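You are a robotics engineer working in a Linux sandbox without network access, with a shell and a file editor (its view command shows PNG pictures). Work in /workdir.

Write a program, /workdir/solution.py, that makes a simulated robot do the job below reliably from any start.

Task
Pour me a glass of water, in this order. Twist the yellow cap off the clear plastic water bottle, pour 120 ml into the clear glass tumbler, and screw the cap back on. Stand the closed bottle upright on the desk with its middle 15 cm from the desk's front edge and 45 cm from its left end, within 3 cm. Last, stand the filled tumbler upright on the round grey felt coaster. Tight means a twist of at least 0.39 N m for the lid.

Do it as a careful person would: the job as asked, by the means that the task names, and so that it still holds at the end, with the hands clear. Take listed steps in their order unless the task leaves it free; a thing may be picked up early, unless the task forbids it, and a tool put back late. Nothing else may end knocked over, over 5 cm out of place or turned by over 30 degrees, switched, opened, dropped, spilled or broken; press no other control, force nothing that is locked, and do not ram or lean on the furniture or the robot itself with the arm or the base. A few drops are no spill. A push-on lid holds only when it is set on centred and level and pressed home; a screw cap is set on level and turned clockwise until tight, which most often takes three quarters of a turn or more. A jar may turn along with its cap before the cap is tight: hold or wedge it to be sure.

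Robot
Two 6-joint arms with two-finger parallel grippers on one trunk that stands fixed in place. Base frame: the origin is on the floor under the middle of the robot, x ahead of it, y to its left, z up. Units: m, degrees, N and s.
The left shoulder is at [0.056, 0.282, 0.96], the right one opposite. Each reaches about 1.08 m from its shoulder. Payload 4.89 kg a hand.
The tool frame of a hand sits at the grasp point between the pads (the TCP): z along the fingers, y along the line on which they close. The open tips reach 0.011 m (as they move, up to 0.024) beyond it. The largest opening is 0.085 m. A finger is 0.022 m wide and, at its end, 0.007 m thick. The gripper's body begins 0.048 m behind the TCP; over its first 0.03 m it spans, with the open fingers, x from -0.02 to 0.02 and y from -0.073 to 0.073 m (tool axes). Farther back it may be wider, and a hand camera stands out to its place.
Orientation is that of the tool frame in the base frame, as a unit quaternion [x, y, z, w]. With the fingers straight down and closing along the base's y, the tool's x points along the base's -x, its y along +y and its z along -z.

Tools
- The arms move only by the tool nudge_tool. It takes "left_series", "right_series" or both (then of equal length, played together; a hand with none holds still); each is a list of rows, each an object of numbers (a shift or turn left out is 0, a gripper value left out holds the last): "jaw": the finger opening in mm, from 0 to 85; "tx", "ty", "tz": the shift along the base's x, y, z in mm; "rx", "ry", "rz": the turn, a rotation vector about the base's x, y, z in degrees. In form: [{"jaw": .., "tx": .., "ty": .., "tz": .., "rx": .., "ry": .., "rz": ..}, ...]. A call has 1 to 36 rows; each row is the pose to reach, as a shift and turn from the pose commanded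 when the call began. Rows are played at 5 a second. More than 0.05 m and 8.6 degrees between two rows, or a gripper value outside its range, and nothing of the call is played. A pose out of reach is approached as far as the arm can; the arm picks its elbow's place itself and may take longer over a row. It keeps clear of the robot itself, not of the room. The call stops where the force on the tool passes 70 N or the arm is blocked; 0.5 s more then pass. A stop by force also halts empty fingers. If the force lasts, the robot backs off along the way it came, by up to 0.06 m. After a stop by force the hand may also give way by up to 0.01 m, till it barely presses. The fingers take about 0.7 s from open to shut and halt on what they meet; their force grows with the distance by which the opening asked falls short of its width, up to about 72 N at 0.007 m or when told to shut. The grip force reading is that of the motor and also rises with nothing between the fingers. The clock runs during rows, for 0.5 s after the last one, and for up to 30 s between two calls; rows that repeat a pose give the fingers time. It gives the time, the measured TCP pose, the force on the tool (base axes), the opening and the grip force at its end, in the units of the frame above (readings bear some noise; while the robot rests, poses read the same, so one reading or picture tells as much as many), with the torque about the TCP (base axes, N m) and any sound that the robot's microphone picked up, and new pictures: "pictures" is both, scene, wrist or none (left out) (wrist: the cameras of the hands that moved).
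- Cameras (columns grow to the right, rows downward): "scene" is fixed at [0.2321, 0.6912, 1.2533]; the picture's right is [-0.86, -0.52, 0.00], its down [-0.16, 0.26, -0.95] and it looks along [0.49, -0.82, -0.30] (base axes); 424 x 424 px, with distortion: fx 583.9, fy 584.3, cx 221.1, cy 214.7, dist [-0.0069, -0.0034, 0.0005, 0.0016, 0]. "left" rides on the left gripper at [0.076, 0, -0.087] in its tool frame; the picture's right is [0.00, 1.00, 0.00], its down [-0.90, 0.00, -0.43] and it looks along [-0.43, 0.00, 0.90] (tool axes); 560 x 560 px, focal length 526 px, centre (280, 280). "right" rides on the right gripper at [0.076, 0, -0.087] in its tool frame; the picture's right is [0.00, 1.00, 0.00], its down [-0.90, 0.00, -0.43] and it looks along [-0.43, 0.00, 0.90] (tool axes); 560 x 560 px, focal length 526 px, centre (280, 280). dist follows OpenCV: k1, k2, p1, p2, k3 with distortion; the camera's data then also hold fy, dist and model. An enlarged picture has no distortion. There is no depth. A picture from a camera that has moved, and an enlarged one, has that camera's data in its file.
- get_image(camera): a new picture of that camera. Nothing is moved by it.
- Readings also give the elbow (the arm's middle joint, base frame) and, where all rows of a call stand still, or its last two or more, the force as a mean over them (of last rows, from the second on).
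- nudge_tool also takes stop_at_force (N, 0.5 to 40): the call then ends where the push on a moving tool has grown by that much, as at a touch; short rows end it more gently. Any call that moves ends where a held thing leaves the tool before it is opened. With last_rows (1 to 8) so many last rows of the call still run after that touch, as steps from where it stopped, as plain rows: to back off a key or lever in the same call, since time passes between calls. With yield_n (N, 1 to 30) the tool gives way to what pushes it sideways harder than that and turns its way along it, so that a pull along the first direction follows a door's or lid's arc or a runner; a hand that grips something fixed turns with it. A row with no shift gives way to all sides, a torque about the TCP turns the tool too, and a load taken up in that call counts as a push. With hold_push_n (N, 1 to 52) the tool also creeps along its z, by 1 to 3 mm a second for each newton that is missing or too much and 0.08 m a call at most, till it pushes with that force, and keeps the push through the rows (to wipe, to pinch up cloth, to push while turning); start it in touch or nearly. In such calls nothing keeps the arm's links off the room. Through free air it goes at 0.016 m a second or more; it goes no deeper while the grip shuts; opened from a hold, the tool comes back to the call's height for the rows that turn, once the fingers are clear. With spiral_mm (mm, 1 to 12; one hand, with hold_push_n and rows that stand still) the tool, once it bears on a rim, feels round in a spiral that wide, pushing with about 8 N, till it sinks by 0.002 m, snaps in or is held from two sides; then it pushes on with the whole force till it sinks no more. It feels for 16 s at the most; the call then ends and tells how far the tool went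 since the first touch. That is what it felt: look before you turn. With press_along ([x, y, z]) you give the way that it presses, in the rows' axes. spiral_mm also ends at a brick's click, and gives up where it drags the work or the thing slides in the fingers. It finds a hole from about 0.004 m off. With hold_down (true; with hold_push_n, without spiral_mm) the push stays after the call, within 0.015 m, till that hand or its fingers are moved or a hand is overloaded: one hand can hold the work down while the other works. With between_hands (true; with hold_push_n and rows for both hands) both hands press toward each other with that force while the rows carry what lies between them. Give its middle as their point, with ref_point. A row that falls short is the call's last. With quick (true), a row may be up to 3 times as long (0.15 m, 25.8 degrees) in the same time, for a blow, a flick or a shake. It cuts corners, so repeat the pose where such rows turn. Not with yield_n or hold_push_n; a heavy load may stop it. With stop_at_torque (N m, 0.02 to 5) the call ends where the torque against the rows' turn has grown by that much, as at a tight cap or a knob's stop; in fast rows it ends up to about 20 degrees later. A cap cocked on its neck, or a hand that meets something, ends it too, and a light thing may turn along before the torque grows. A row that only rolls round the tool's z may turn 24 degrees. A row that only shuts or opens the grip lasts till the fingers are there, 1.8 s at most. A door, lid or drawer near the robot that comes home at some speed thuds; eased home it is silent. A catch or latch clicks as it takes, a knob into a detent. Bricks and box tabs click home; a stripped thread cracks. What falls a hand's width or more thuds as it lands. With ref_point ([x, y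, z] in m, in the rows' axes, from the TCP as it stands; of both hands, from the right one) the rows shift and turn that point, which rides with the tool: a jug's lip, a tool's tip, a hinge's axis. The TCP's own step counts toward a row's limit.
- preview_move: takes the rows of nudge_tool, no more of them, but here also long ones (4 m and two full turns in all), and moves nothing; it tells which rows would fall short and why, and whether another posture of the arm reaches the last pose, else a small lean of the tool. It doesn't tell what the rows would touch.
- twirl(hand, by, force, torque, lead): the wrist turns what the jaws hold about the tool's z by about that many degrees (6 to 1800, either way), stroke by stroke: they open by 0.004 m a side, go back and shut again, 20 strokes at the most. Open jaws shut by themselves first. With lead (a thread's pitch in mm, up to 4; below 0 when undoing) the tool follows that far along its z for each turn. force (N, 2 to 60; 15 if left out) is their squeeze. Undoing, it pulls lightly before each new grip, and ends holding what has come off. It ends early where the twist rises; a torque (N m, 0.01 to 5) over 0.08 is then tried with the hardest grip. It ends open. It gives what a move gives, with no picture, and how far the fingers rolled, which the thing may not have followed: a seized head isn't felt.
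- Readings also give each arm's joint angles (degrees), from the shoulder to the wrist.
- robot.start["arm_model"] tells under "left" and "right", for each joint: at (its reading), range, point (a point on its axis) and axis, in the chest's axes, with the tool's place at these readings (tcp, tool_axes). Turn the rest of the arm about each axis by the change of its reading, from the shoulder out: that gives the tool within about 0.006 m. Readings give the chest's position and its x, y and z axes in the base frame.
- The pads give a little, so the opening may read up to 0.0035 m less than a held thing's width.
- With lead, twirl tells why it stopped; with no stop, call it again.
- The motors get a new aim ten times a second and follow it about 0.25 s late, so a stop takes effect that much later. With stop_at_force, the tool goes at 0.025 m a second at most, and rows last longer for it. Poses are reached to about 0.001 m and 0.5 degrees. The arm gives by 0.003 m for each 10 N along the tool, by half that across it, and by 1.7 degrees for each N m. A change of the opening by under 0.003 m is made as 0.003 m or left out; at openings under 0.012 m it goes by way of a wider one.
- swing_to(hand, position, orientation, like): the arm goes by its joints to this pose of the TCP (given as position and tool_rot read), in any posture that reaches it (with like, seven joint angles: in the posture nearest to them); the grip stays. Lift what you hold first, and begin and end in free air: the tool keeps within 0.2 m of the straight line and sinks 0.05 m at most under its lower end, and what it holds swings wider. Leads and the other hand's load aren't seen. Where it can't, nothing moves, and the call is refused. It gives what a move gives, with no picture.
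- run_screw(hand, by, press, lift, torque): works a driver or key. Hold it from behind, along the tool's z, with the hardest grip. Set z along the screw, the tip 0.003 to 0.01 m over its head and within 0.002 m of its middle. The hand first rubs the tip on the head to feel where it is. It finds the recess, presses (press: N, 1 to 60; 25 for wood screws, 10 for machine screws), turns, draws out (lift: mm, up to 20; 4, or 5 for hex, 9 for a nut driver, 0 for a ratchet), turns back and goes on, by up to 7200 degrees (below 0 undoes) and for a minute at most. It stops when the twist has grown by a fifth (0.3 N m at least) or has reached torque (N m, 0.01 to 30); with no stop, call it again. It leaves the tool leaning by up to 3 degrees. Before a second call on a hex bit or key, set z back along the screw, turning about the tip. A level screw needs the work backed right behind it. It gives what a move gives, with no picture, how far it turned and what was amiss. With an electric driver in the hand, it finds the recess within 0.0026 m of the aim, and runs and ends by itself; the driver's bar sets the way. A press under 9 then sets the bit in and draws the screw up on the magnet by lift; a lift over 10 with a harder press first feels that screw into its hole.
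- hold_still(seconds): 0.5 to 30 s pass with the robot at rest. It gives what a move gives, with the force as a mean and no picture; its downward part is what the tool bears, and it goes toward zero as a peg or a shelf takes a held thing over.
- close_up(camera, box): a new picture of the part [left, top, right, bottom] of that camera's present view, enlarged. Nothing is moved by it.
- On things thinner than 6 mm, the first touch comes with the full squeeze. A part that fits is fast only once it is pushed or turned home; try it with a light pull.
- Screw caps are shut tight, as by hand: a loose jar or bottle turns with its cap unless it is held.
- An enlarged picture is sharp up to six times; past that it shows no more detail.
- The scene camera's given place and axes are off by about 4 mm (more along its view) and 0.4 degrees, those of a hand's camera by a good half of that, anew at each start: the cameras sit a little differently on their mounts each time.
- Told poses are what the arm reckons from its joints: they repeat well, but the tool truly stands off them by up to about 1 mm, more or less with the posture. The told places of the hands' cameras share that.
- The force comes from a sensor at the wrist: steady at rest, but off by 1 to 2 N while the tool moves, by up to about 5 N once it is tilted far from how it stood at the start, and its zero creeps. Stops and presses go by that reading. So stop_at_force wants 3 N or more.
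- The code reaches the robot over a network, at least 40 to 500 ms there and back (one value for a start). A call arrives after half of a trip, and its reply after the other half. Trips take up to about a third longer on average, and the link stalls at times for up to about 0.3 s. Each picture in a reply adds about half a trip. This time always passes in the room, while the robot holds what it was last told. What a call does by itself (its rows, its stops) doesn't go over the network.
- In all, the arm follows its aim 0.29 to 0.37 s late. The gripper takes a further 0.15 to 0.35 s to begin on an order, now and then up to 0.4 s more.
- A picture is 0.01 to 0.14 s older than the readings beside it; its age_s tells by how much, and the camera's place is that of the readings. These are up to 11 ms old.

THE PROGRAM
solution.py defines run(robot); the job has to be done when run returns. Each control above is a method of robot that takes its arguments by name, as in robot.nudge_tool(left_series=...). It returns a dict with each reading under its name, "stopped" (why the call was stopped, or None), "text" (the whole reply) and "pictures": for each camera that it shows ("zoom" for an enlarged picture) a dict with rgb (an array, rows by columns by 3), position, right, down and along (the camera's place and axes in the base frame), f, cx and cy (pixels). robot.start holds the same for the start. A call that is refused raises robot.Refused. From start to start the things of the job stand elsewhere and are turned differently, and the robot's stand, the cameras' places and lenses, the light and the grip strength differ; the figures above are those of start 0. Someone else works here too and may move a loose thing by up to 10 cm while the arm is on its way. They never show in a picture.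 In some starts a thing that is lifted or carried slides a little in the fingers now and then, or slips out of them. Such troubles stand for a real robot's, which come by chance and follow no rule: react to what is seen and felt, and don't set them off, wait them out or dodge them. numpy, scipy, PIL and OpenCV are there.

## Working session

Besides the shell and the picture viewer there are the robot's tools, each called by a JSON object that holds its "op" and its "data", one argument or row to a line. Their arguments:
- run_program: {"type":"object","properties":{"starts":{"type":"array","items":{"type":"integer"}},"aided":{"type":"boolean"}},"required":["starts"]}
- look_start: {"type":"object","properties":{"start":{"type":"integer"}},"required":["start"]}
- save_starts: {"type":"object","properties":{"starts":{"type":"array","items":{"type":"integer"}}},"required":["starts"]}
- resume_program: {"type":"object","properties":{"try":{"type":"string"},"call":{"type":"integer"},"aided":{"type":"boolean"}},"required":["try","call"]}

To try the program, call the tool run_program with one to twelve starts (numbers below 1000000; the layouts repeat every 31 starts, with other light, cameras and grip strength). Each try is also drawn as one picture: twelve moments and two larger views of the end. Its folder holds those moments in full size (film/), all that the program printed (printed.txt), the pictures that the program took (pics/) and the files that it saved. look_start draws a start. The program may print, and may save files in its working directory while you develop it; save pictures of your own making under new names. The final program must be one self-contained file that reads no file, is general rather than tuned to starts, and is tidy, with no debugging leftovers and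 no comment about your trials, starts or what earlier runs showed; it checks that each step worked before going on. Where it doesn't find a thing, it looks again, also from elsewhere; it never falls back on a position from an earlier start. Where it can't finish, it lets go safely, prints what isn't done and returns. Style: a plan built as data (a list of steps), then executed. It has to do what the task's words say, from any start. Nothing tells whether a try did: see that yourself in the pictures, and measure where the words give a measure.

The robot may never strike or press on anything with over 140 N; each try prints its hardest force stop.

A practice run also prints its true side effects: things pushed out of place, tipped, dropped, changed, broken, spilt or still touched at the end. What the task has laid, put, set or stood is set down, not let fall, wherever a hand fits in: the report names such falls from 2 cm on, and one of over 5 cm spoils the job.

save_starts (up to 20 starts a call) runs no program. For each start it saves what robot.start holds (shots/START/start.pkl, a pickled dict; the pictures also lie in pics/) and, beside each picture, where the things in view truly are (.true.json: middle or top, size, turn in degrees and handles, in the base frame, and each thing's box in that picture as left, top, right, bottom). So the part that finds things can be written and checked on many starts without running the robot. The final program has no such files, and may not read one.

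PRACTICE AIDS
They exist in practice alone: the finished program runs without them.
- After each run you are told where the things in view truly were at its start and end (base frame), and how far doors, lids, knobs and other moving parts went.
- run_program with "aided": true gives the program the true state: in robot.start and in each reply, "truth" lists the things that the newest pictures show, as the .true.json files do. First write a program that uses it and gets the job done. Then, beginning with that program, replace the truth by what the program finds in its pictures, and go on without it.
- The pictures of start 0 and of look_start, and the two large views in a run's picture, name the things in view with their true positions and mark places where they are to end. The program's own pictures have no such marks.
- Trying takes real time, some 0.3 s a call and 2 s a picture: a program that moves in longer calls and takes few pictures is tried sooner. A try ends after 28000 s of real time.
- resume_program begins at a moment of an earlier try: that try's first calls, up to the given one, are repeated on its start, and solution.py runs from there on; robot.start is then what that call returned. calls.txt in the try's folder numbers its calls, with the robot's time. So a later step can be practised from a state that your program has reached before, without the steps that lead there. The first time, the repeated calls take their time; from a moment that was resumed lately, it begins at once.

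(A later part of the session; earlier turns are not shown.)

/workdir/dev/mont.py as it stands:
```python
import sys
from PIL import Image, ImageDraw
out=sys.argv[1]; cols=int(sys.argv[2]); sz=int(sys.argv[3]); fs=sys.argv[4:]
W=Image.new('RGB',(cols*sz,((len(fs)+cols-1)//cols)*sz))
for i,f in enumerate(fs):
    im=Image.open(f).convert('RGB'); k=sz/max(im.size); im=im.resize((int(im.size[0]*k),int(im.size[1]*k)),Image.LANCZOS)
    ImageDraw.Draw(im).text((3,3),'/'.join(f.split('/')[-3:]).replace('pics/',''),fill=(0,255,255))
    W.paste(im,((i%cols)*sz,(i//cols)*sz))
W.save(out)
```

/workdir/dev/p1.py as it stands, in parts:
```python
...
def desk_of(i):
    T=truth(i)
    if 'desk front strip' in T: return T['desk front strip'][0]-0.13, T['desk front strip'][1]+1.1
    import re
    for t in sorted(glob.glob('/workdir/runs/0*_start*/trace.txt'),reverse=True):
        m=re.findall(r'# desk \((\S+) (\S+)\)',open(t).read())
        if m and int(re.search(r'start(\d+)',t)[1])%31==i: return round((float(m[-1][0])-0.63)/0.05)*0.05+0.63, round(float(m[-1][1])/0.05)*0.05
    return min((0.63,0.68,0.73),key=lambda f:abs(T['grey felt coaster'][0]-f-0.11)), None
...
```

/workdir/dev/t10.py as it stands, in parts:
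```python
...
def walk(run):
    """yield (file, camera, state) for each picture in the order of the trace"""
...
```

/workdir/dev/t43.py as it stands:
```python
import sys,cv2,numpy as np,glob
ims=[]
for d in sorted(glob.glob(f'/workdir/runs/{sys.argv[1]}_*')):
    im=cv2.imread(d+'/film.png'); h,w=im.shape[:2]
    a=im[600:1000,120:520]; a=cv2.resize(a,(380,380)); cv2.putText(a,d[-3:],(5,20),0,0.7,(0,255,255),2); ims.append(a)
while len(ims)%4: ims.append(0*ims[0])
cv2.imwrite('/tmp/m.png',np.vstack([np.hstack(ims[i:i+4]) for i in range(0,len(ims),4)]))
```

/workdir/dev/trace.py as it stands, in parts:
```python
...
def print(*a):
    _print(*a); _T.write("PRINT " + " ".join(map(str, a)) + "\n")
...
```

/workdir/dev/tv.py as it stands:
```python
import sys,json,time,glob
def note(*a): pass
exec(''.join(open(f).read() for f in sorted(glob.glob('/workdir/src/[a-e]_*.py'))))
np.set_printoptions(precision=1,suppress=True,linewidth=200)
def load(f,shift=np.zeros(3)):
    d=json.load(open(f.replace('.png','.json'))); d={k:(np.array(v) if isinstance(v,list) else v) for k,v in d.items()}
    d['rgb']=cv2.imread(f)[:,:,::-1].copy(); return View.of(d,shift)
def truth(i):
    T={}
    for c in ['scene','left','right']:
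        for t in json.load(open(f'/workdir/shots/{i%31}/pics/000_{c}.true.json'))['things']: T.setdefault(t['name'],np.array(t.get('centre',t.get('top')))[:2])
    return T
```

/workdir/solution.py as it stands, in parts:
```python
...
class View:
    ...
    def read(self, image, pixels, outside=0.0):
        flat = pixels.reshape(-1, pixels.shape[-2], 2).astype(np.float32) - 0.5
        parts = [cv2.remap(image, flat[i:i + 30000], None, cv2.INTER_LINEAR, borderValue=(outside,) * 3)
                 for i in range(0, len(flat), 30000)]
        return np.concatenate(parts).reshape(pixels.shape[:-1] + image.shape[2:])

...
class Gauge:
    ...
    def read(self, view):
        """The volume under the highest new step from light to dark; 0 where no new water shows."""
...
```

View /tmp/m.png

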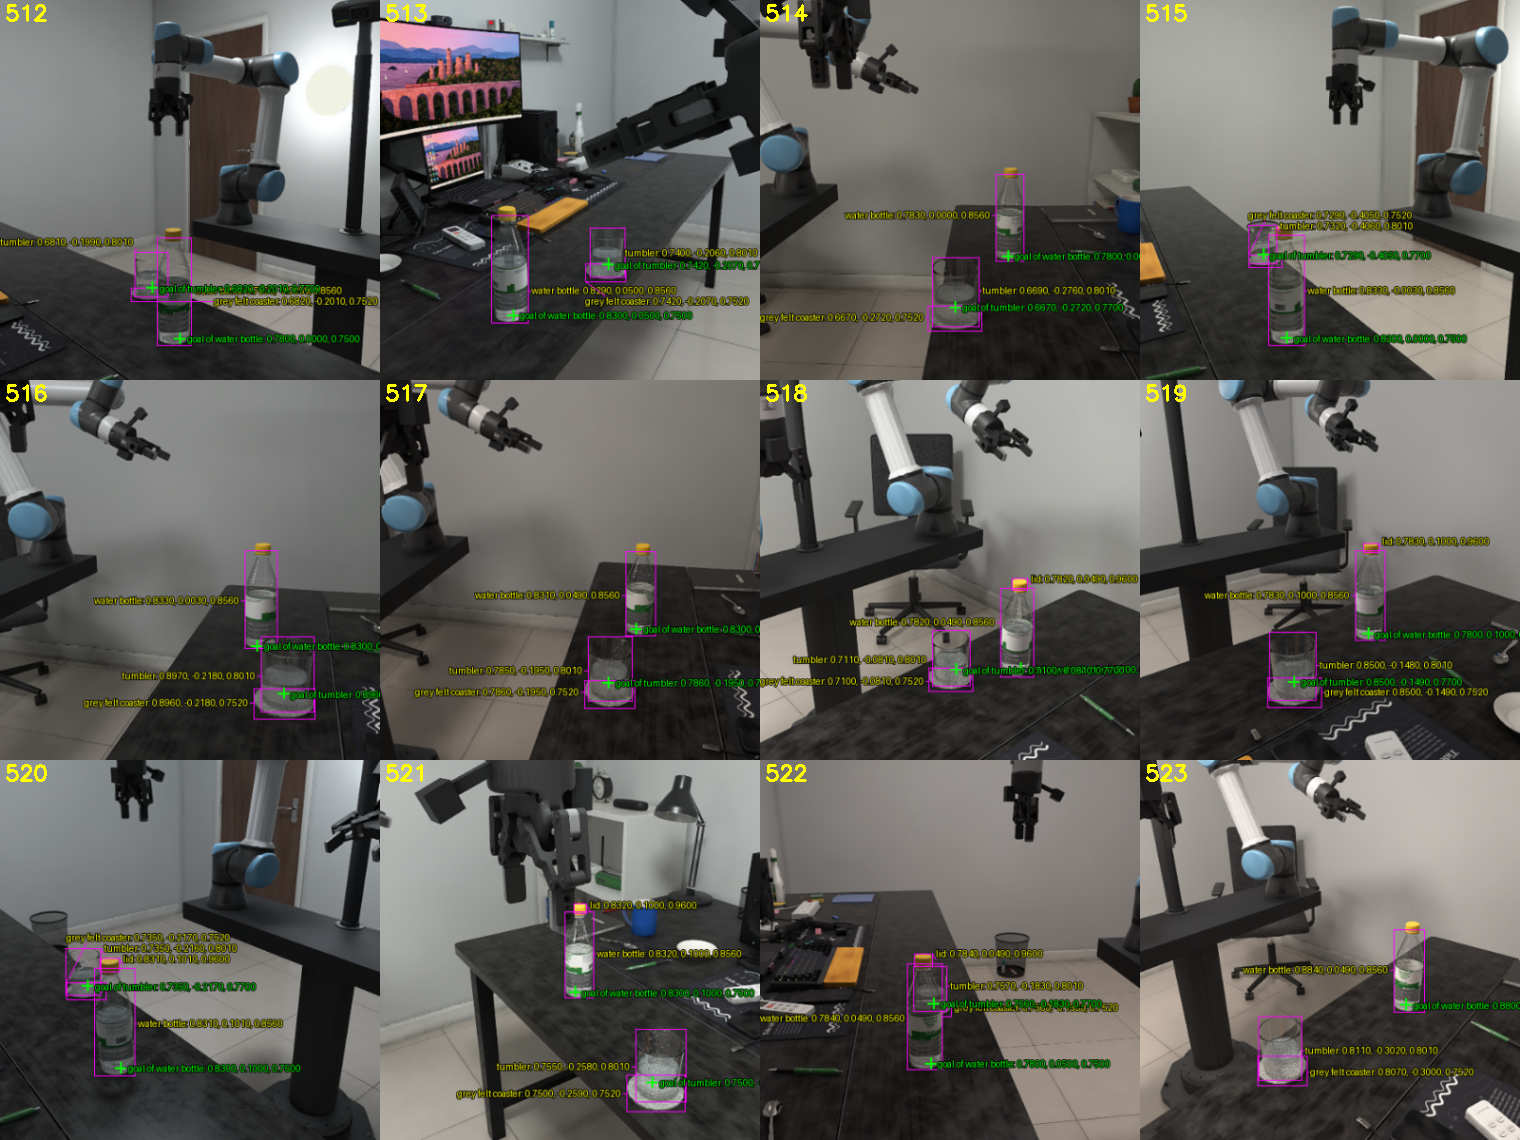

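View /tmp/m2.png

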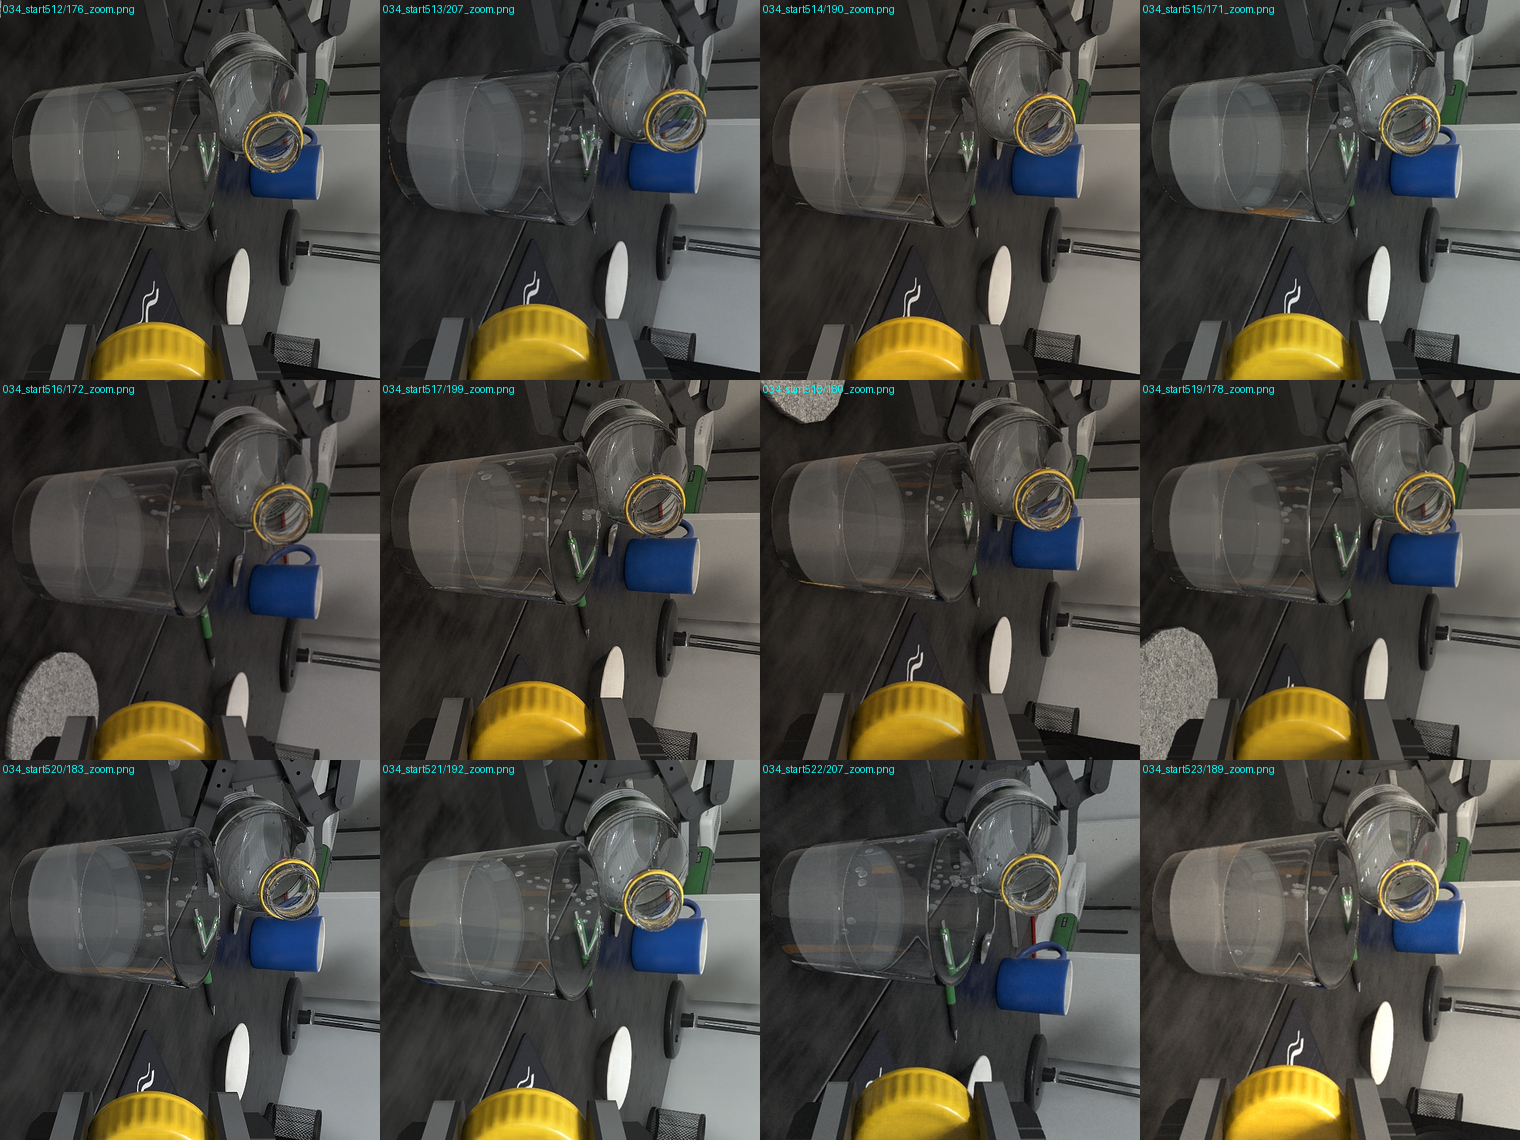

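{"op": "run_program", "data": {
  "starts": [524,525,526,527,528,529,530,538,539,540,541,542]
}}

```text
start 524: the program ran to its end; ended at 288 s after 201 calls; force stops 0; side effects: none; picture: runs/035_start524/film.png
truly, at the start (base frame, m): water bottle middle [0.899, 0.253, 0.856], turned -87.0 degrees; tumbler middle [0.898, -0.097, 0.796], turned -101.0 degrees; grey felt coaster middle [0.805, -0.317, 0.752], turned 20.0 degrees; lid middle [0.899, 0.253, 0.96], turned -87.0 degrees
truly, at the end (base frame, m): water bottle middle [0.83, 0.0, 0.856], turned -104.0 degrees; tumbler middle [0.808, -0.317, 0.801], turned -134.0 degrees; desk front strip top [0.81, -0.65, 0.75], turned -90.0 degrees; grey felt coaster middle [0.805, -0.317, 0.752], turned 20.0 degrees
truly, parts that move: remote sleep button slides from 0 (shut) to 2 (open) mm: -0 at the start, -0 to -0 on the way, -0 at the end; remote timer button slides from 0 (shut) to 2 (open) mm: -0 at the start, -0 to -0 on the way, -0 at the end; remote fan button slides from 0 (shut) to 2 (open) mm: -0 at the start, -0 to -0 on the way, -0 at the end; remote swing button slides from 0 (shut) to 2 (open) mm: -0 at the start, -0 to -0 on the way, -0 at the end; remote minus button slides from 0 (shut) to 2 (open) mm: -0 at the start, -0 to -0 on the way, -0 at the end; remote power button slides from 0 (shut) to 2 (open) mm: -0 at the start, -0 to -0 on the way, -0 at the end; remote battery cover slides from 0 (shut) to 50 (open) mm: 0 at the start, 0 to 0 on the way, 0 at the end; remote plus button slides from 0 (shut) to 2 (open) mm: -0 at the start, -0 to -0 on the way, -0 at the end
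The tumbler holds 122 ml.
Done.

start 525: the program ran to its end; ended at 333 s after 215 calls; force stops 0; side effects: none; picture: runs/035_start525/film.png
truly, at the start (base frame, m): water bottle middle [0.861, 0.002, 0.856], turned -23.0 degrees; tumbler middle [0.884, -0.246, 0.796], turned 94.0 degrees; grey felt coaster middle [0.864, -0.111, 0.752], turned -6.0 degrees; lid middle [0.861, 0.002, 0.96], turned -23.0 degrees
truly, at the end (base frame, m): water bottle middle [0.834, 0.05, 0.856], turned -11.0 degrees; tumbler middle [0.866, -0.11, 0.801], turned 104.0 degrees; grey felt coaster middle [0.864, -0.111, 0.752], turned -6.0 degrees
truly, parts that move: remote battery cover slides from 0 (shut) to 50 (open) mm: 0 at the start, 0 to 0 on the way, 0 at the end; remote sleep button slides from 0 (shut) to 2 (open) mm: -0 at the start, -0 to -0 on the way, -0 at the end; remote timer button slides from 0 (shut) to 2 (open) mm: -0 at the start, -0 to -0 on the way, -0 at the end; remote fan button slides from 0 (shut) to 2 (open) mm: -0 at the start, -0 to -0 on the way, -0 at the end; remote swing button slides from 0 (shut) to 2 (open) mm: -0 at the start, -0 to -0 on the way, -0 at the end; remote plus button slides from 0 (shut) to 2 (open) mm: -0 at the start, -0 to -0 on the way, -0 at the end; remote minus button slides from 0 (shut) to 2 (open) mm: -0 at the start, -0 to -0 on the way, -0 at the end; control key slides from 0 (shut) to 4 (open) mm: -0 at the start, -0 to -0 on the way, -0 at the end
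The tumbler holds 117 ml.
The bottle has slid in the fingers; gripping it anew.
Done.

start 526: the program ran to its end; ended at 400 s after 234 calls; force stops 0; side effects: none; picture: runs/035_start526/film.png
truly, at the start (base frame, m): water bottle middle [0.784, 0.045, 0.856], turned 151.0 degrees; tumbler middle [1.007, -0.028, 0.796], turned 176.0 degrees; desk front strip top [0.81, -0.6, 0.75], turned -90.0 degrees; grey felt coaster middle [0.867, -0.321, 0.752], turned 143.0 degrees; lid middle [0.784, 0.045, 0.96], turned 151.0 degrees
truly, at the end (base frame, m): water bottle middle [0.831, 0.05, 0.856], turned 151.0 degrees; tumbler middle [0.869, -0.323, 0.801], turned 161.0 degrees; grey felt coaster middle [0.867, -0.321, 0.752], turned 143.0 degrees
truly, parts that move: remote sleep button slides from 0 (shut) to 2 (open) mm: -0 at the start, -0 to -0 on the way, -0 at the end; remote timer button slides from 0 (shut) to 2 (open) mm: -0 at the start, -0 to -0 on the way, -0 at the end; remote fan button slides from 0 (shut) to 2 (open) mm: -0 at the start, -0 to -0 on the way, -0 at the end; remote swing button slides from 0 (shut) to 2 (open) mm: -0 at the start, -0 to -0 on the way, -0 at the end; remote plus button slides from 0 (shut) to 2 (open) mm: -0 at the start, -0 to -0 on the way, -0 at the end; remote minus button slides from 0 (shut) to 2 (open) mm: -0 at the start, -0 to -0 on the way, -0 at the end; remote power button slides from 0 (shut) to 2 (open) mm: -0 at the start, -0 to -0 on the way, -0 at the end; remote battery cover slides from 0 (shut) to 50 (open) mm: 0 at the start, 0 to 0 on the way, 0 at the end
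The tumbler holds 126 ml.
Done.

start 527: the program ran to its end; ended at 273 s after 205 calls; force stops 0; side effects: none; picture: runs/035_start527/film.png
truly, at the start (base frame, m): water bottle middle [0.716, 0.21, 0.856], turned -105.0 degrees; tumbler middle [0.838, -0.045, 0.796], turned 95.0 degrees; desk front strip top [0.81, -0.55, 0.75], turned -90.0 degrees; grey felt coaster middle [0.885, -0.181, 0.752], turned 83.0 degrees; lid middle [0.716, 0.21, 0.96], turned -105.0 degrees
truly, at the end (base frame, m): water bottle middle [0.829, 0.101, 0.856], turned -109.0 degrees; tumbler middle [0.885, -0.18, 0.801], turned 86.0 degrees; desk front strip top [0.81, -0.55, 0.75], turned -90.0 degrees; grey felt coaster middle [0.885, -0.181, 0.752], turned 83.0 degrees; lid middle [0.829, 0.101, 0.96], turned -34.0 degrees
truly, parts that move: remote battery cover slides from 0 (shut) to 50 (open) mm: 0 at the start, 0 to 0 on the way, 0 at the end; remote sleep button slides from 0 (shut) to 2 (open) mm: -0 at the start, -0 to -0 on the way, -0 at the end; remote timer button slides from 0 (shut) to 2 (open) mm: -0 at the start, -0 to -0 on the way, -0 at the end; remote swing button slides from 0 (shut) to 2 (open) mm: -0 at the start, -0 to -0 on the way, -0 at the end; remote fan button slides from 0 (shut) to 2 (open) mm: -0 at the start, -0 to -0 on the way, -0 at the end; caps lock key slides from 0 (shut) to 4 (open) mm: -0 at the start, -0 to -0 on the way, -0 at the end; remote minus button slides from 0 (shut) to 2 (open) mm: -0 at the start, -0 to -0 on the way, -0 at the end; remote plus button slides from 0 (shut) to 2 (open) mm: -0 at the start, -0 to -0 on the way, -0 at the end
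The tumbler holds 119 ml.
Done.

start 528: the program ran to its end; ended at 433 s after 240 calls; force stops 0; side effects: none; picture: runs/035_start528/film.png
truly, at the start (base frame, m): water bottle middle [0.867, 0.39, 0.856], turned -143.0 degrees; tumbler middle [0.826, -0.051, 0.796], turned 0.0 degrees; desk front strip top [0.81, -0.6, 0.75], turned -90.0 degrees; grey felt coaster middle [0.792, -0.345, 0.752], turned -142.0 degrees; lid middle [0.867, 0.39, 0.96], turned -143.0 degrees
truly, at the end (base frame, m): water bottle middle [0.832, 0.047, 0.856], turned -161.0 degrees; tumbler middle [0.792, -0.346, 0.801], turned -20.0 degrees; desk front strip top [0.81, -0.6, 0.75], turned -90.0 degrees; grey felt coaster middle [0.792, -0.345, 0.752], turned -142.0 degrees
truly, parts that move: remote battery cover slides from 0 (shut) to 50 (open) mm: 0 at the start, 0 to 0 on the way, 0 at the end; remote timer button slides from 0 (shut) to 2 (open) mm: -0 at the start, -0 to -0 on the way, -0 at the end; remote swing button slides from 0 (shut) to 2 (open) mm: -0 at the start, -0 to -0 on the way, -0 at the end; shift key slides from 0 (shut) to 4 (open) mm: -0 at the start, -0 to -0 on the way, -0 at the end; space bar slides from 0 (shut) to 4 (open) mm: -0 at the start, -0 to -0 on the way, -0 at the end; remote minus button slides from 0 (shut) to 2 (open) mm: -0 at the start, -0 to -0 on the way, -0 at the end; remote mode button slides from 0 (shut) to 2 (open) mm: -0 at the start, -0 to -0 on the way, -0 at the end; remote power button slides from 0 (shut) to 2 (open) mm: -0 at the start, -0 to -0 on the way, -0 at the end
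The tumbler holds 127 ml.
Done.

start 529: the program ran to its end; ended at 402 s after 220 calls; force stops 0; side effects: none; picture: runs/035_start529/film.png
truly, at the start (base frame, m): water bottle middle [0.89, 0.121, 0.856], turned -27.0 degrees; tumbler middle [0.872, -0.116, 0.796], turned 109.0 degrees; grey felt coaster middle [0.68, -0.202, 0.752], turned -91.0 degrees; lid middle [0.89, 0.121, 0.96], turned -27.0 degrees
truly, at the end (base frame, m): water bottle middle [0.782, 0.0, 0.856], turned -38.0 degrees; tumbler middle [0.68, -0.203, 0.801], turned 108.0 degrees; grey felt coaster middle [0.68, -0.202, 0.752], turned -91.0 degrees
truly, parts that move: remote timer button slides from 0 (shut) to 2 (open) mm: -0 at the start, -0 to -0 on the way, -0 at the end; remote sleep button slides from 0 (shut) to 2 (open) mm: -0 at the start, -0 to -0 on the way, -0 at the end; remote battery cover slides from 0 (shut) to 50 (open) mm: 0 at the start, 0 to 0 on the way, 0 at the end; remote swing button slides from 0 (shut) to 2 (open) mm: -0 at the start, -0 to -0 on the way, -0 at the end; remote fan button slides from 0 (shut) to 2 (open) mm: -0 at the start, -0 to -0 on the way, -0 at the end; remote minus button slides from 0 (shut) to 2 (open) mm: -0 at the start, -0 to -0 on the way, -0 at the end; remote mode button slides from 0 (shut) to 2 (open) mm: -0 at the start, -0 to -0 on the way, -0 at the end; remote plus button slides from 0 (shut) to 2 (open) mm: -0 at the start, -0 to -0 on the way, -0 at the end
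The tumbler holds 120 ml.
Done.

start 530: the program ran to its end; ended at 301 s after 213 calls; force stops 0; side effects: none; picture: runs/035_start530/film.png
truly, at the start (base frame, m): water bottle middle [0.842, 0.023, 0.856], turned 67.0 degrees; tumbler middle [0.917, -0.133, 0.796], turned -106.0 degrees; grey felt coaster middle [0.84, -0.288, 0.752], turned 93.0 degrees; lid middle [0.842, 0.023, 0.96], turned 67.0 degrees
truly, at the end (base frame, m): water bottle middle [0.829, 0.003, 0.856], turned 71.0 degrees; tumbler middle [0.839, -0.287, 0.801], turned -115.0 degrees; grey felt coaster middle [0.84, -0.288, 0.752], turned 93.0 degrees
truly, parts that move: remote timer button slides from 0 (shut) to 2 (open) mm: -0 at the start, -0 to -0 on the way, -0 at the end; remote battery cover slides from 0 (shut) to 50 (open) mm: 0 at the start, 0 to 0 on the way, 0 at the end; remote sleep button slides from 0 (shut) to 2 (open) mm: -0 at the start, -0 to -0 on the way, -0 at the end; remote swing button slides from 0 (shut) to 2 (open) mm: -0 at the start, -0 to -0 on the way, -0 at the end; remote fan button slides from 0 (shut) to 2 (open) mm: -0 at the start, -0 to -0 on the way, -0 at the end; remote minus button slides from 0 (shut) to 2 (open) mm: -0 at the start, -0 to -0 on the way, -0 at the end; remote plus button slides from 0 (shut) to 2 (open) mm: -0 at the start, -0 to -0 on the way, -0 at the end; remote power button slides from 0 (shut) to 2 (open) mm: -0 at the start, -0 to -0 on the way, -0 at the end
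The tumbler holds 116 ml.
Done.

start 538: the program ran to its end; ended at 368 s after 208 calls; force stops 0; side effects: none; picture: runs/035_start538/film.png
truly, at the start (base frame, m): water bottle middle [0.793, 0.22, 0.856], turned 160.0 degrees; tumbler middle [0.873, -0.072, 0.796], turned 155.0 degrees; grey felt coaster middle [0.737, -0.227, 0.752], turned 96.0 degrees; lid middle [0.793, 0.22, 0.96], turned 160.0 degrees
truly, at the end (base frame, m): water bottle middle [0.783, 0.098, 0.856], turned 150.0 degrees; tumbler middle [0.738, -0.227, 0.801], turned 148.0 degrees; grey felt coaster middle [0.737, -0.227, 0.752], turned 96.0 degrees; lid middle [0.783, 0.098, 0.96], turned -134.0 degrees
truly, parts that move: remote timer button slides from 0 (shut) to 2 (open) mm: -0 at the start, -0 to -0 on the way, -0 at the end; remote sleep button slides from 0 (shut) to 2 (open) mm: -0 at the start, -0 to -0 on the way, -0 at the end; remote swing button slides from 0 (shut) to 2 (open) mm: -0 at the start, -0 to -0 on the way, -0 at the end; remote battery cover slides from 0 (shut) to 50 (open) mm: 0 at the start, 0 to 0 on the way, 0 at the end; remote fan button slides from 0 (shut) to 2 (open) mm: -0 at the start, -0 to -0 on the way, -0 at the end; remote minus button slides from 0 (shut) to 2 (open) mm: -0 at the start, -0 to -0 on the way, -0 at the end; remote plus button slides from 0 (shut) to 2 (open) mm: -0 at the start, -0 to -0 on the way, -0 at the end; remote mode button slides from 0 (shut) to 2 (open) mm: -0 at the start, -0 to -0 on the way, -0 at the end
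The tumbler holds 117 ml.
Done.

start 539: the program ran to its end; ended at 333 s after 238 calls; force stops 0; side effects: none; picture: runs/035_start539/film.png
truly, at the start (base frame, m): water bottle middle [0.843, 0.052, 0.856], turned 52.0 degrees; tumbler middle [0.932, -0.227, 0.796], turned 51.0 degrees; grey felt coaster middle [0.788, -0.384, 0.752], turned 26.0 degrees; lid middle [0.843, 0.052, 0.96], turned 52.0 degrees
truly, at the end (base frame, m): water bottle middle [0.828, -0.002, 0.856], turned 47.0 degrees; tumbler middle [0.788, -0.386, 0.801], turned 41.0 degrees; desk front strip top [0.81, -0.65, 0.75], turned -90.0 degrees; grey felt coaster middle [0.788, -0.384, 0.752], turned 26.0 degrees
truly, parts that move: remote timer button slides from 0 (shut) to 2 (open) mm: -0 at the start, -0 to -0 on the way, -0 at the end; remote sleep button slides from 0 (shut) to 2 (open) mm: -0 at the start, -0 to -0 on the way, -0 at the end; phone side button slides from 0 (shut) to 1 (open) mm: -0 at the start, -0 to -0 on the way, -0 at the end; control key slides from 0 (shut) to 4 (open) mm: -0 at the start, -0 to -0 on the way, -0 at the end; remote swing button slides from 0 (shut) to 2 (open) mm: -0 at the start, -0 to -0 on the way, -0 at the end; remote battery cover slides from 0 (shut) to 50 (open) mm: 0 at the start, 0 to 0 on the way, 0 at the end; remote fan button slides from 0 (shut) to 2 (open) mm: -0 at the start, -0 to -0 on the way, -0 at the end; menu key slides from 0 (shut) to 4 (open) mm: -0 at the start, -0 to -0 on the way, -0 at the end
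The tumbler holds 118 ml.
Done.

start 540: the program ran to its end; ended at 400 s after 235 calls; force stops 0; side effects: none; picture: runs/035_start540/film.png
truly, at the start (base frame, m): water bottle middle [0.849, -0.021, 0.856], turned -1.0 degrees; tumbler middle [0.727, -0.048, 0.796], turned -63.0 degrees; desk front strip top [0.76, -0.6, 0.75], turned -90.0 degrees; grey felt coaster middle [0.805, -0.324, 0.752], turned -50.0 degrees; lid middle [0.849, -0.021, 0.96], turned -1.0 degrees
truly, at the end (base frame, m): water bottle middle [0.78, 0.052, 0.856], turned -5.0 degrees; tumbler middle [0.806, -0.324, 0.801], turned -84.0 degrees; desk front strip top [0.76, -0.6, 0.75], turned -90.0 degrees; grey felt coaster middle [0.805, -0.324, 0.752], turned -50.0 degrees; lid middle [0.78, 0.052, 0.96], turned 75.0 degrees
truly, parts that move: remote timer button slides from 0 (shut) to 2 (open) mm: -0 at the start, -0 to -0 on the way, -0 at the end; remote swing button slides from 0 (shut) to 2 (open) mm: -0 at the start, -0 to -0 on the way, -0 at the end; control key slides from 0 (shut) to 4 (open) mm: -0 at the start, -0 to -0 on the way, -0 at the end; menu key slides from 0 (shut) to 4 (open) mm: -0 at the start, -0 to -0 on the way, -0 at the end; alt key slides from 0 (shut) to 4 (open) mm: -0 at the start, -0 to -0 on the way, -0 at the end; remote sleep button slides from 0 (shut) to 2 (open) mm: -0 at the start, -0 to -0 on the way, -0 at the end; remote fan button slides from 0 (shut) to 2 (open) mm: -0 at the start, -0 to -0 on the way, -0 at the end; remote plus button slides from 0 (shut) to 2 (open) mm: -0 at the start, -0 to -0 on the way, -0 at the end
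The tumbler holds 118 ml.
Done.

start 541: the program ran to its end; ended at 329 s after 216 calls; force stops 0; side effects: none; picture: runs/035_start541/film.png
truly, at the start (base frame, m): water bottle middle [0.964, 0.229, 0.856], turned 95.0 degrees; tumbler middle [0.89, -0.104, 0.796], turned -143.0 degrees; grey felt coaster middle [0.765, -0.173, 0.752], turned -174.0 degrees
truly, at the end (base frame, m): water bottle middle [0.833, 0.052, 0.856], turned 80.0 degrees; tumbler middle [0.768, -0.172, 0.801], turned -144.0 degrees; grey felt coaster middle [0.765, -0.173, 0.752], turned -174.0 degrees
truly, parts that move: remote sleep button slides from 0 (shut) to 2 (open) mm: -0 at the start, -0 to -0 on the way, -0 at the end; remote timer button slides from 0 (shut) to 2 (open) mm: -0 at the start, -0 to -0 on the way, -0 at the end; remote fan button slides from 0 (shut) to 2 (open) mm: -0 at the start, -0 to -0 on the way, -0 at the end; remote swing button slides from 0 (shut) to 2 (open) mm: -0 at the start, -0 to -0 on the way, -0 at the end; remote plus button slides from 0 (shut) to 2 (open) mm: -0 at the start, -0 to -0 on the way, -0 at the end; remote minus button slides from 0 (shut) to 2 (open) mm: -0 at the start, -0 to -0 on the way, -0 at the end; remote battery cover slides from 0 (shut) to 50 (open) mm: 0 at the start, 0 to 0 on the way, 0 at the end; remote power button slides from 0 (shut) to 2 (open) mm: -0 at the start, -0 to -0 on the way, -0 at the end
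The tumbler holds 119 ml.
Done.

start 542: the program ran to its end; ended at 315 s after 209 calls; force stops 0; side effects: none; picture: runs/035_start542/film.png
truly, at the start (base frame, m): water bottle middle [0.791, 0.306, 0.856], turned 84.0 degrees; tumbler middle [0.99, -0.029, 0.796], turned 3.0 degrees; grey felt coaster middle [0.738, -0.287, 0.752], turned 30.0 degrees; lid middle [0.791, 0.306, 0.96], turned 84.0 degrees
truly, at the end (base frame, m): water bottle middle [0.78, 0.05, 0.856], turned 66.0 degrees; tumbler middle [0.739, -0.288, 0.801], turned -11.0 degrees; desk front strip top [0.76, -0.6, 0.75], turned -90.0 degrees; grey felt coaster middle [0.738, -0.287, 0.752], turned 30.0 degrees; lid middle [0.78, 0.05, 0.96], turned 140.0 degrees
truly, parts that move: remote sleep button slides from 0 (shut) to 2 (open) mm: -0 at the start, -0 to -0 on the way, -0 at the end; remote timer button slides from 0 (shut) to 2 (open) mm: -0 at the start, -0 to -0 on the way, -0 at the end; remote fan button slides from 0 (shut) to 2 (open) mm: -0 at the start, -0 to -0 on the way, -0 at the end; remote swing button slides from 0 (shut) to 2 (open) mm: -0 at the start, -0 to -0 on the way, -0 at the end; remote plus button slides from 0 (shut) to 2 (open) mm: -0 at the start, -0 to -0 on the way, -0 at the end; remote minus button slides from 0 (shut) to 2 (open) mm: -0 at the start, -0 to -0 on the way, -0 at the end; remote power button slides from 0 (shut) to 2 (open) mm: -0 at the start, -0 to -0 on the way, -0 at the end; remote battery cover slides from 0 (shut) to 50 (open) mm: 0 at the start, 0 to 0 on the way, 0 at the end
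The tumbler holds 124 ml.
Done.
```

```bash
cd /workdir/dev; python3 t43.py 035; python3 mont.py /tmp/m2.png 4 380 $(for d in ../runs/035_*; do ls $d/pics/*zoom.png | tail -1; done); python3 - <<'EOF'
import p1,numpy as np
E={512:(.789,-.005),513:(.829,.05),514:(.783,0),515:(.833,-.003),516:(.833,.003),517:(.831,.049),518:(.782,.049),519:(.783,.1),520:(.831,.101),521:(.832,.1),522:(.784,.049),523:(.884,.049),
524:(.83,0),525:(.834,.05),526:(.831,.05),527:(.829,.101),528:(.832,.047),529:(.782,0),530:(.829,.003),538:(.783,.098),539:(.828,-.002),540:(.78,.052),541:(.833,.052),542:(.78,.05)}
print({i:(round(1000*float(np.hypot(p[0]-f-.15,p[1]-l+.45))) if l else None) for i,p in E.items() for f,l in [p1.desk_of(i%31)]})
EOF
cd /workdir; md5sum solution.py /tmp/final_v9.py runs/035_start542/solution.py; python3 -m pyflakes solution.py; grep -n -i -E "open\(|truth|note\(|debug|trial|start [0-9]" solution.py; grep -n "#" solution.py | cut -c1-150
```

```text
{512: 10, 513: 1, 514: 3, 515: 4, 516: 4, 517: 1, 518: 2, 519: 3, 520: 1, 521: 2, 522: 4, 523: 4, 524: 0, 525: 4, 526: 1, 527: 1, 528: 4, 529: 2, 530: 3, 538: 4, 539: 3, 540: 2, 541: 4, 542: 0}
45d994700620ee61809ddfb8216ce7bd  solution.py
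45d994700620ee61809ddfb8216ce7bd  /tmp/final_v9.py
45d994700620ee61809ddfb8216ce7bd  runs/035_start542/solution.py
16:# What is asked for.
21:# The things; heights count from each thing's foot.
36:# The arms. A pose is x, y, z, heading, dip and roll; at roll 0 the camera is on top.
49:# The right hand's heights on the shut cap, on the cap just set on, and with its fingertips on the bottle's shoulder.
53:# The rounds of looks over the desk: each hand's poses, and how well the tumbler's faint outline has to fit by then.
61:# A grip's approach lists how far back, how high and how dipped the hand is at each look.
75:# ---------------------------------------------------------------- geometry
134:# ---------------------------------------------------------------- seeing
478:# ---------------------------------------------------------------- finding room
720:# ---------------------------------------------------------------- the arms
903:# ---------------------------------------------------------------- the job
919:    # -- looking
1000:    # -- carrying
1168:    # -- the cap
1313:    # -- pouring
1344:    # -- serving
1364:    # -- mishaps
python3.13: No module named pyflakes
```

View /tmp/m.png

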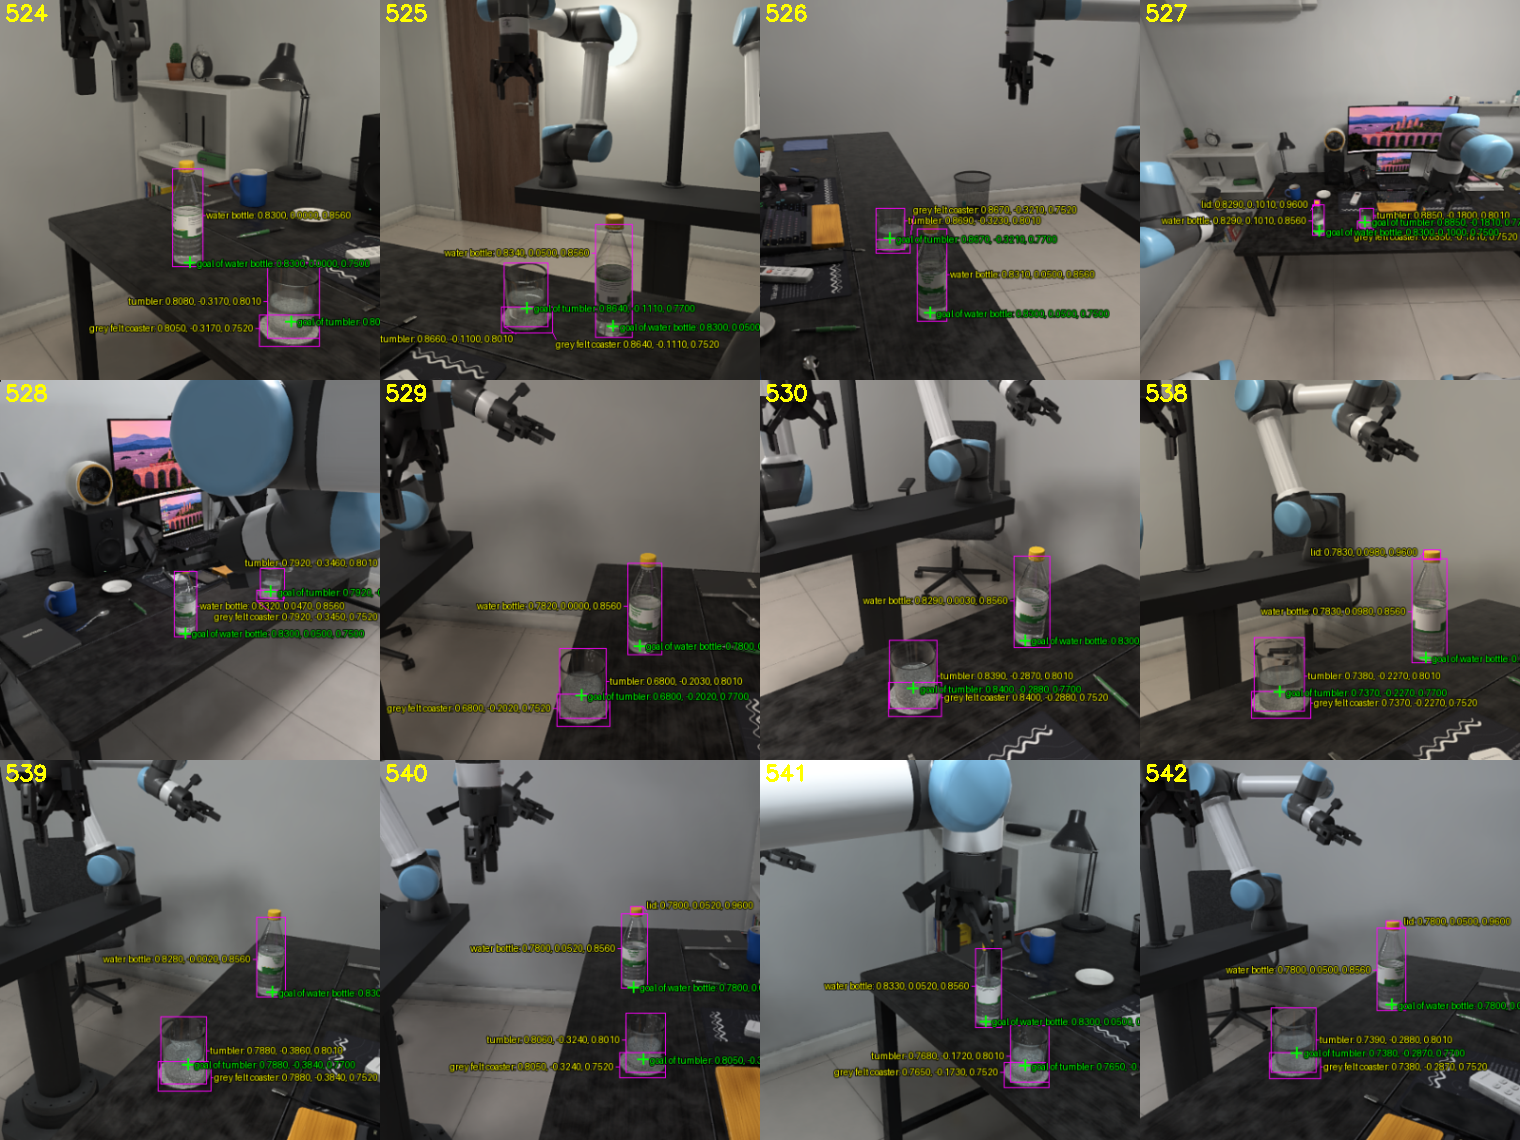

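View /tmp/m2.png

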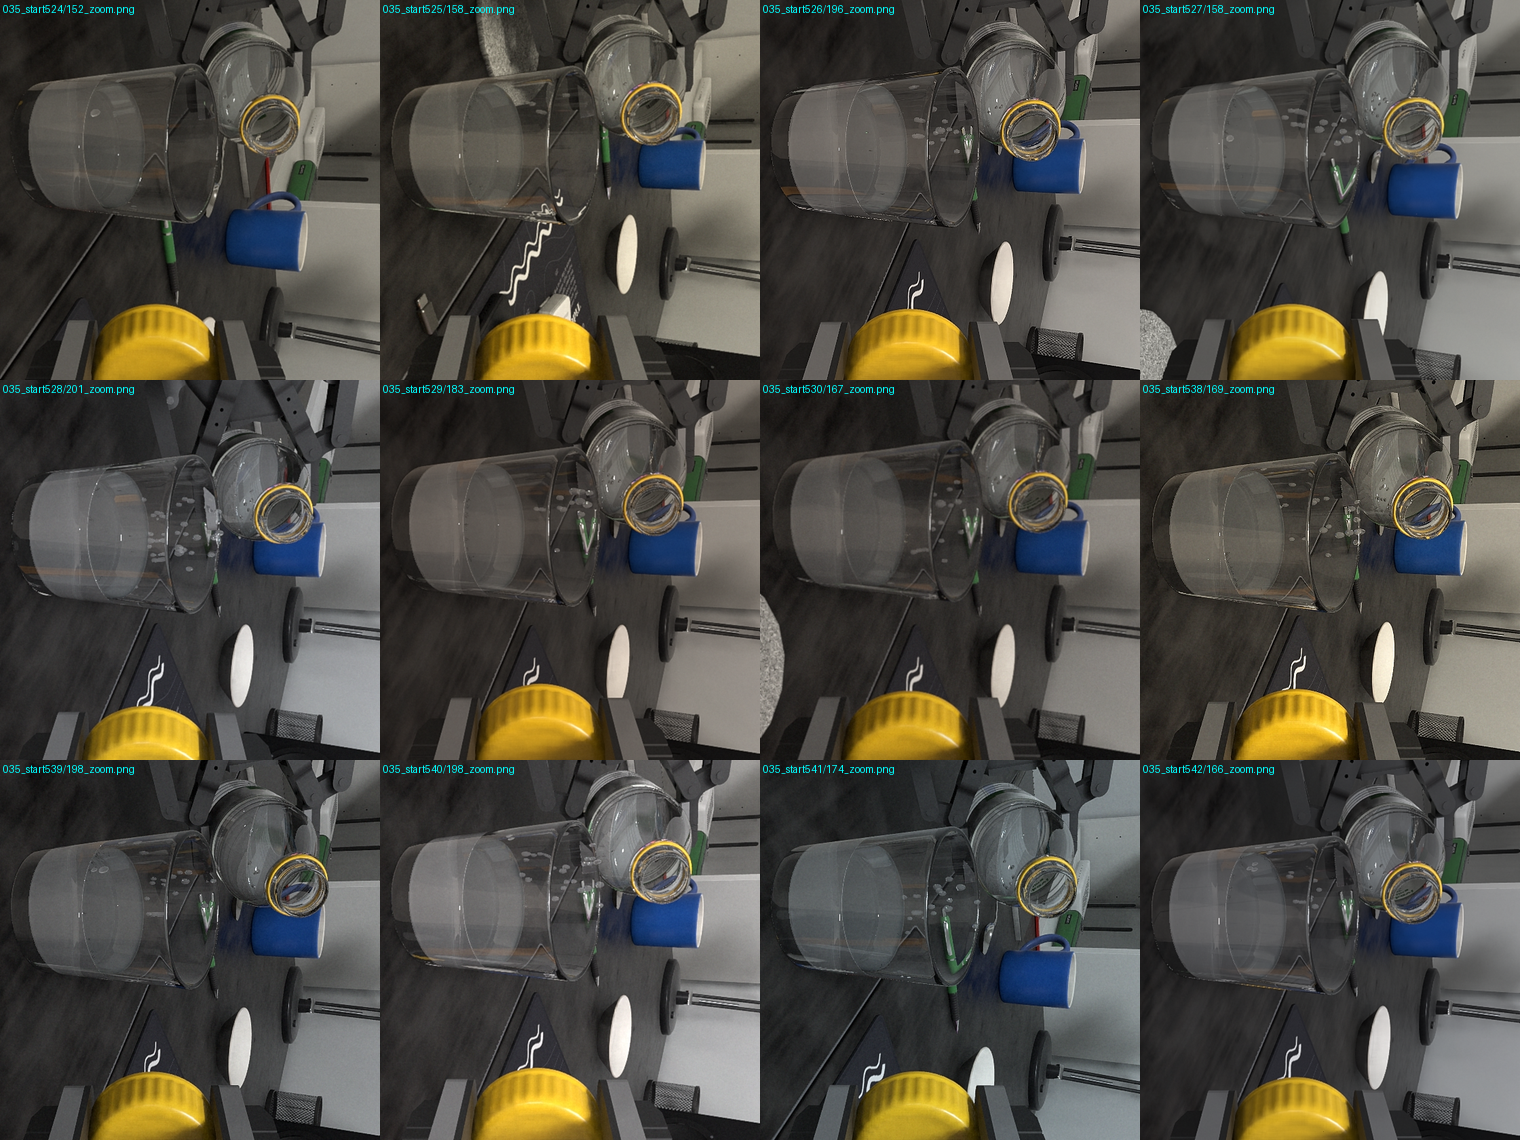

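```bash
cd /workdir/dev; python3 mont.py /tmp/m.png 3 480 $(for s in 526 528 541; do ls ../runs/035_start$s/pics/*_left.png | tail -2 | head -1; done); cd ..; python3 - <<'EOF'
import ast,re
s=open('solution.py').read(); t=ast.parse(s)
names=set()
for n in ast.walk(t):
    if isinstance(n,(ast.FunctionDef,ast.ClassDef)): names.add(n.name)
    if isinstance(n,ast.Name) and isinstance(n.ctx,ast.Store): names.add(n.id)
    if isinstance(n,ast.Attribute) and isinstance(n.ctx,ast.Store): names.add(n.attr)
    if isinstance(n,ast.alias): names.add(n.asname or n.name)
print([n for n in names if len(re.findall(r'\b'+n+r'\b',s))<2])
EOF
```

```text
['__getitem__']
```

View /tmp/m.png

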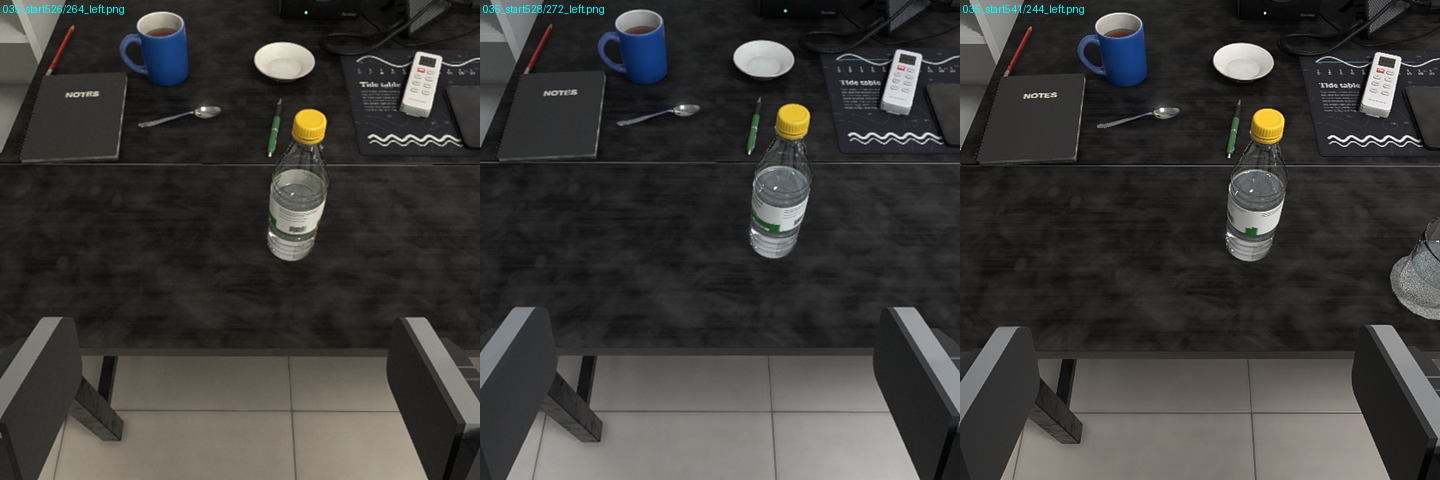

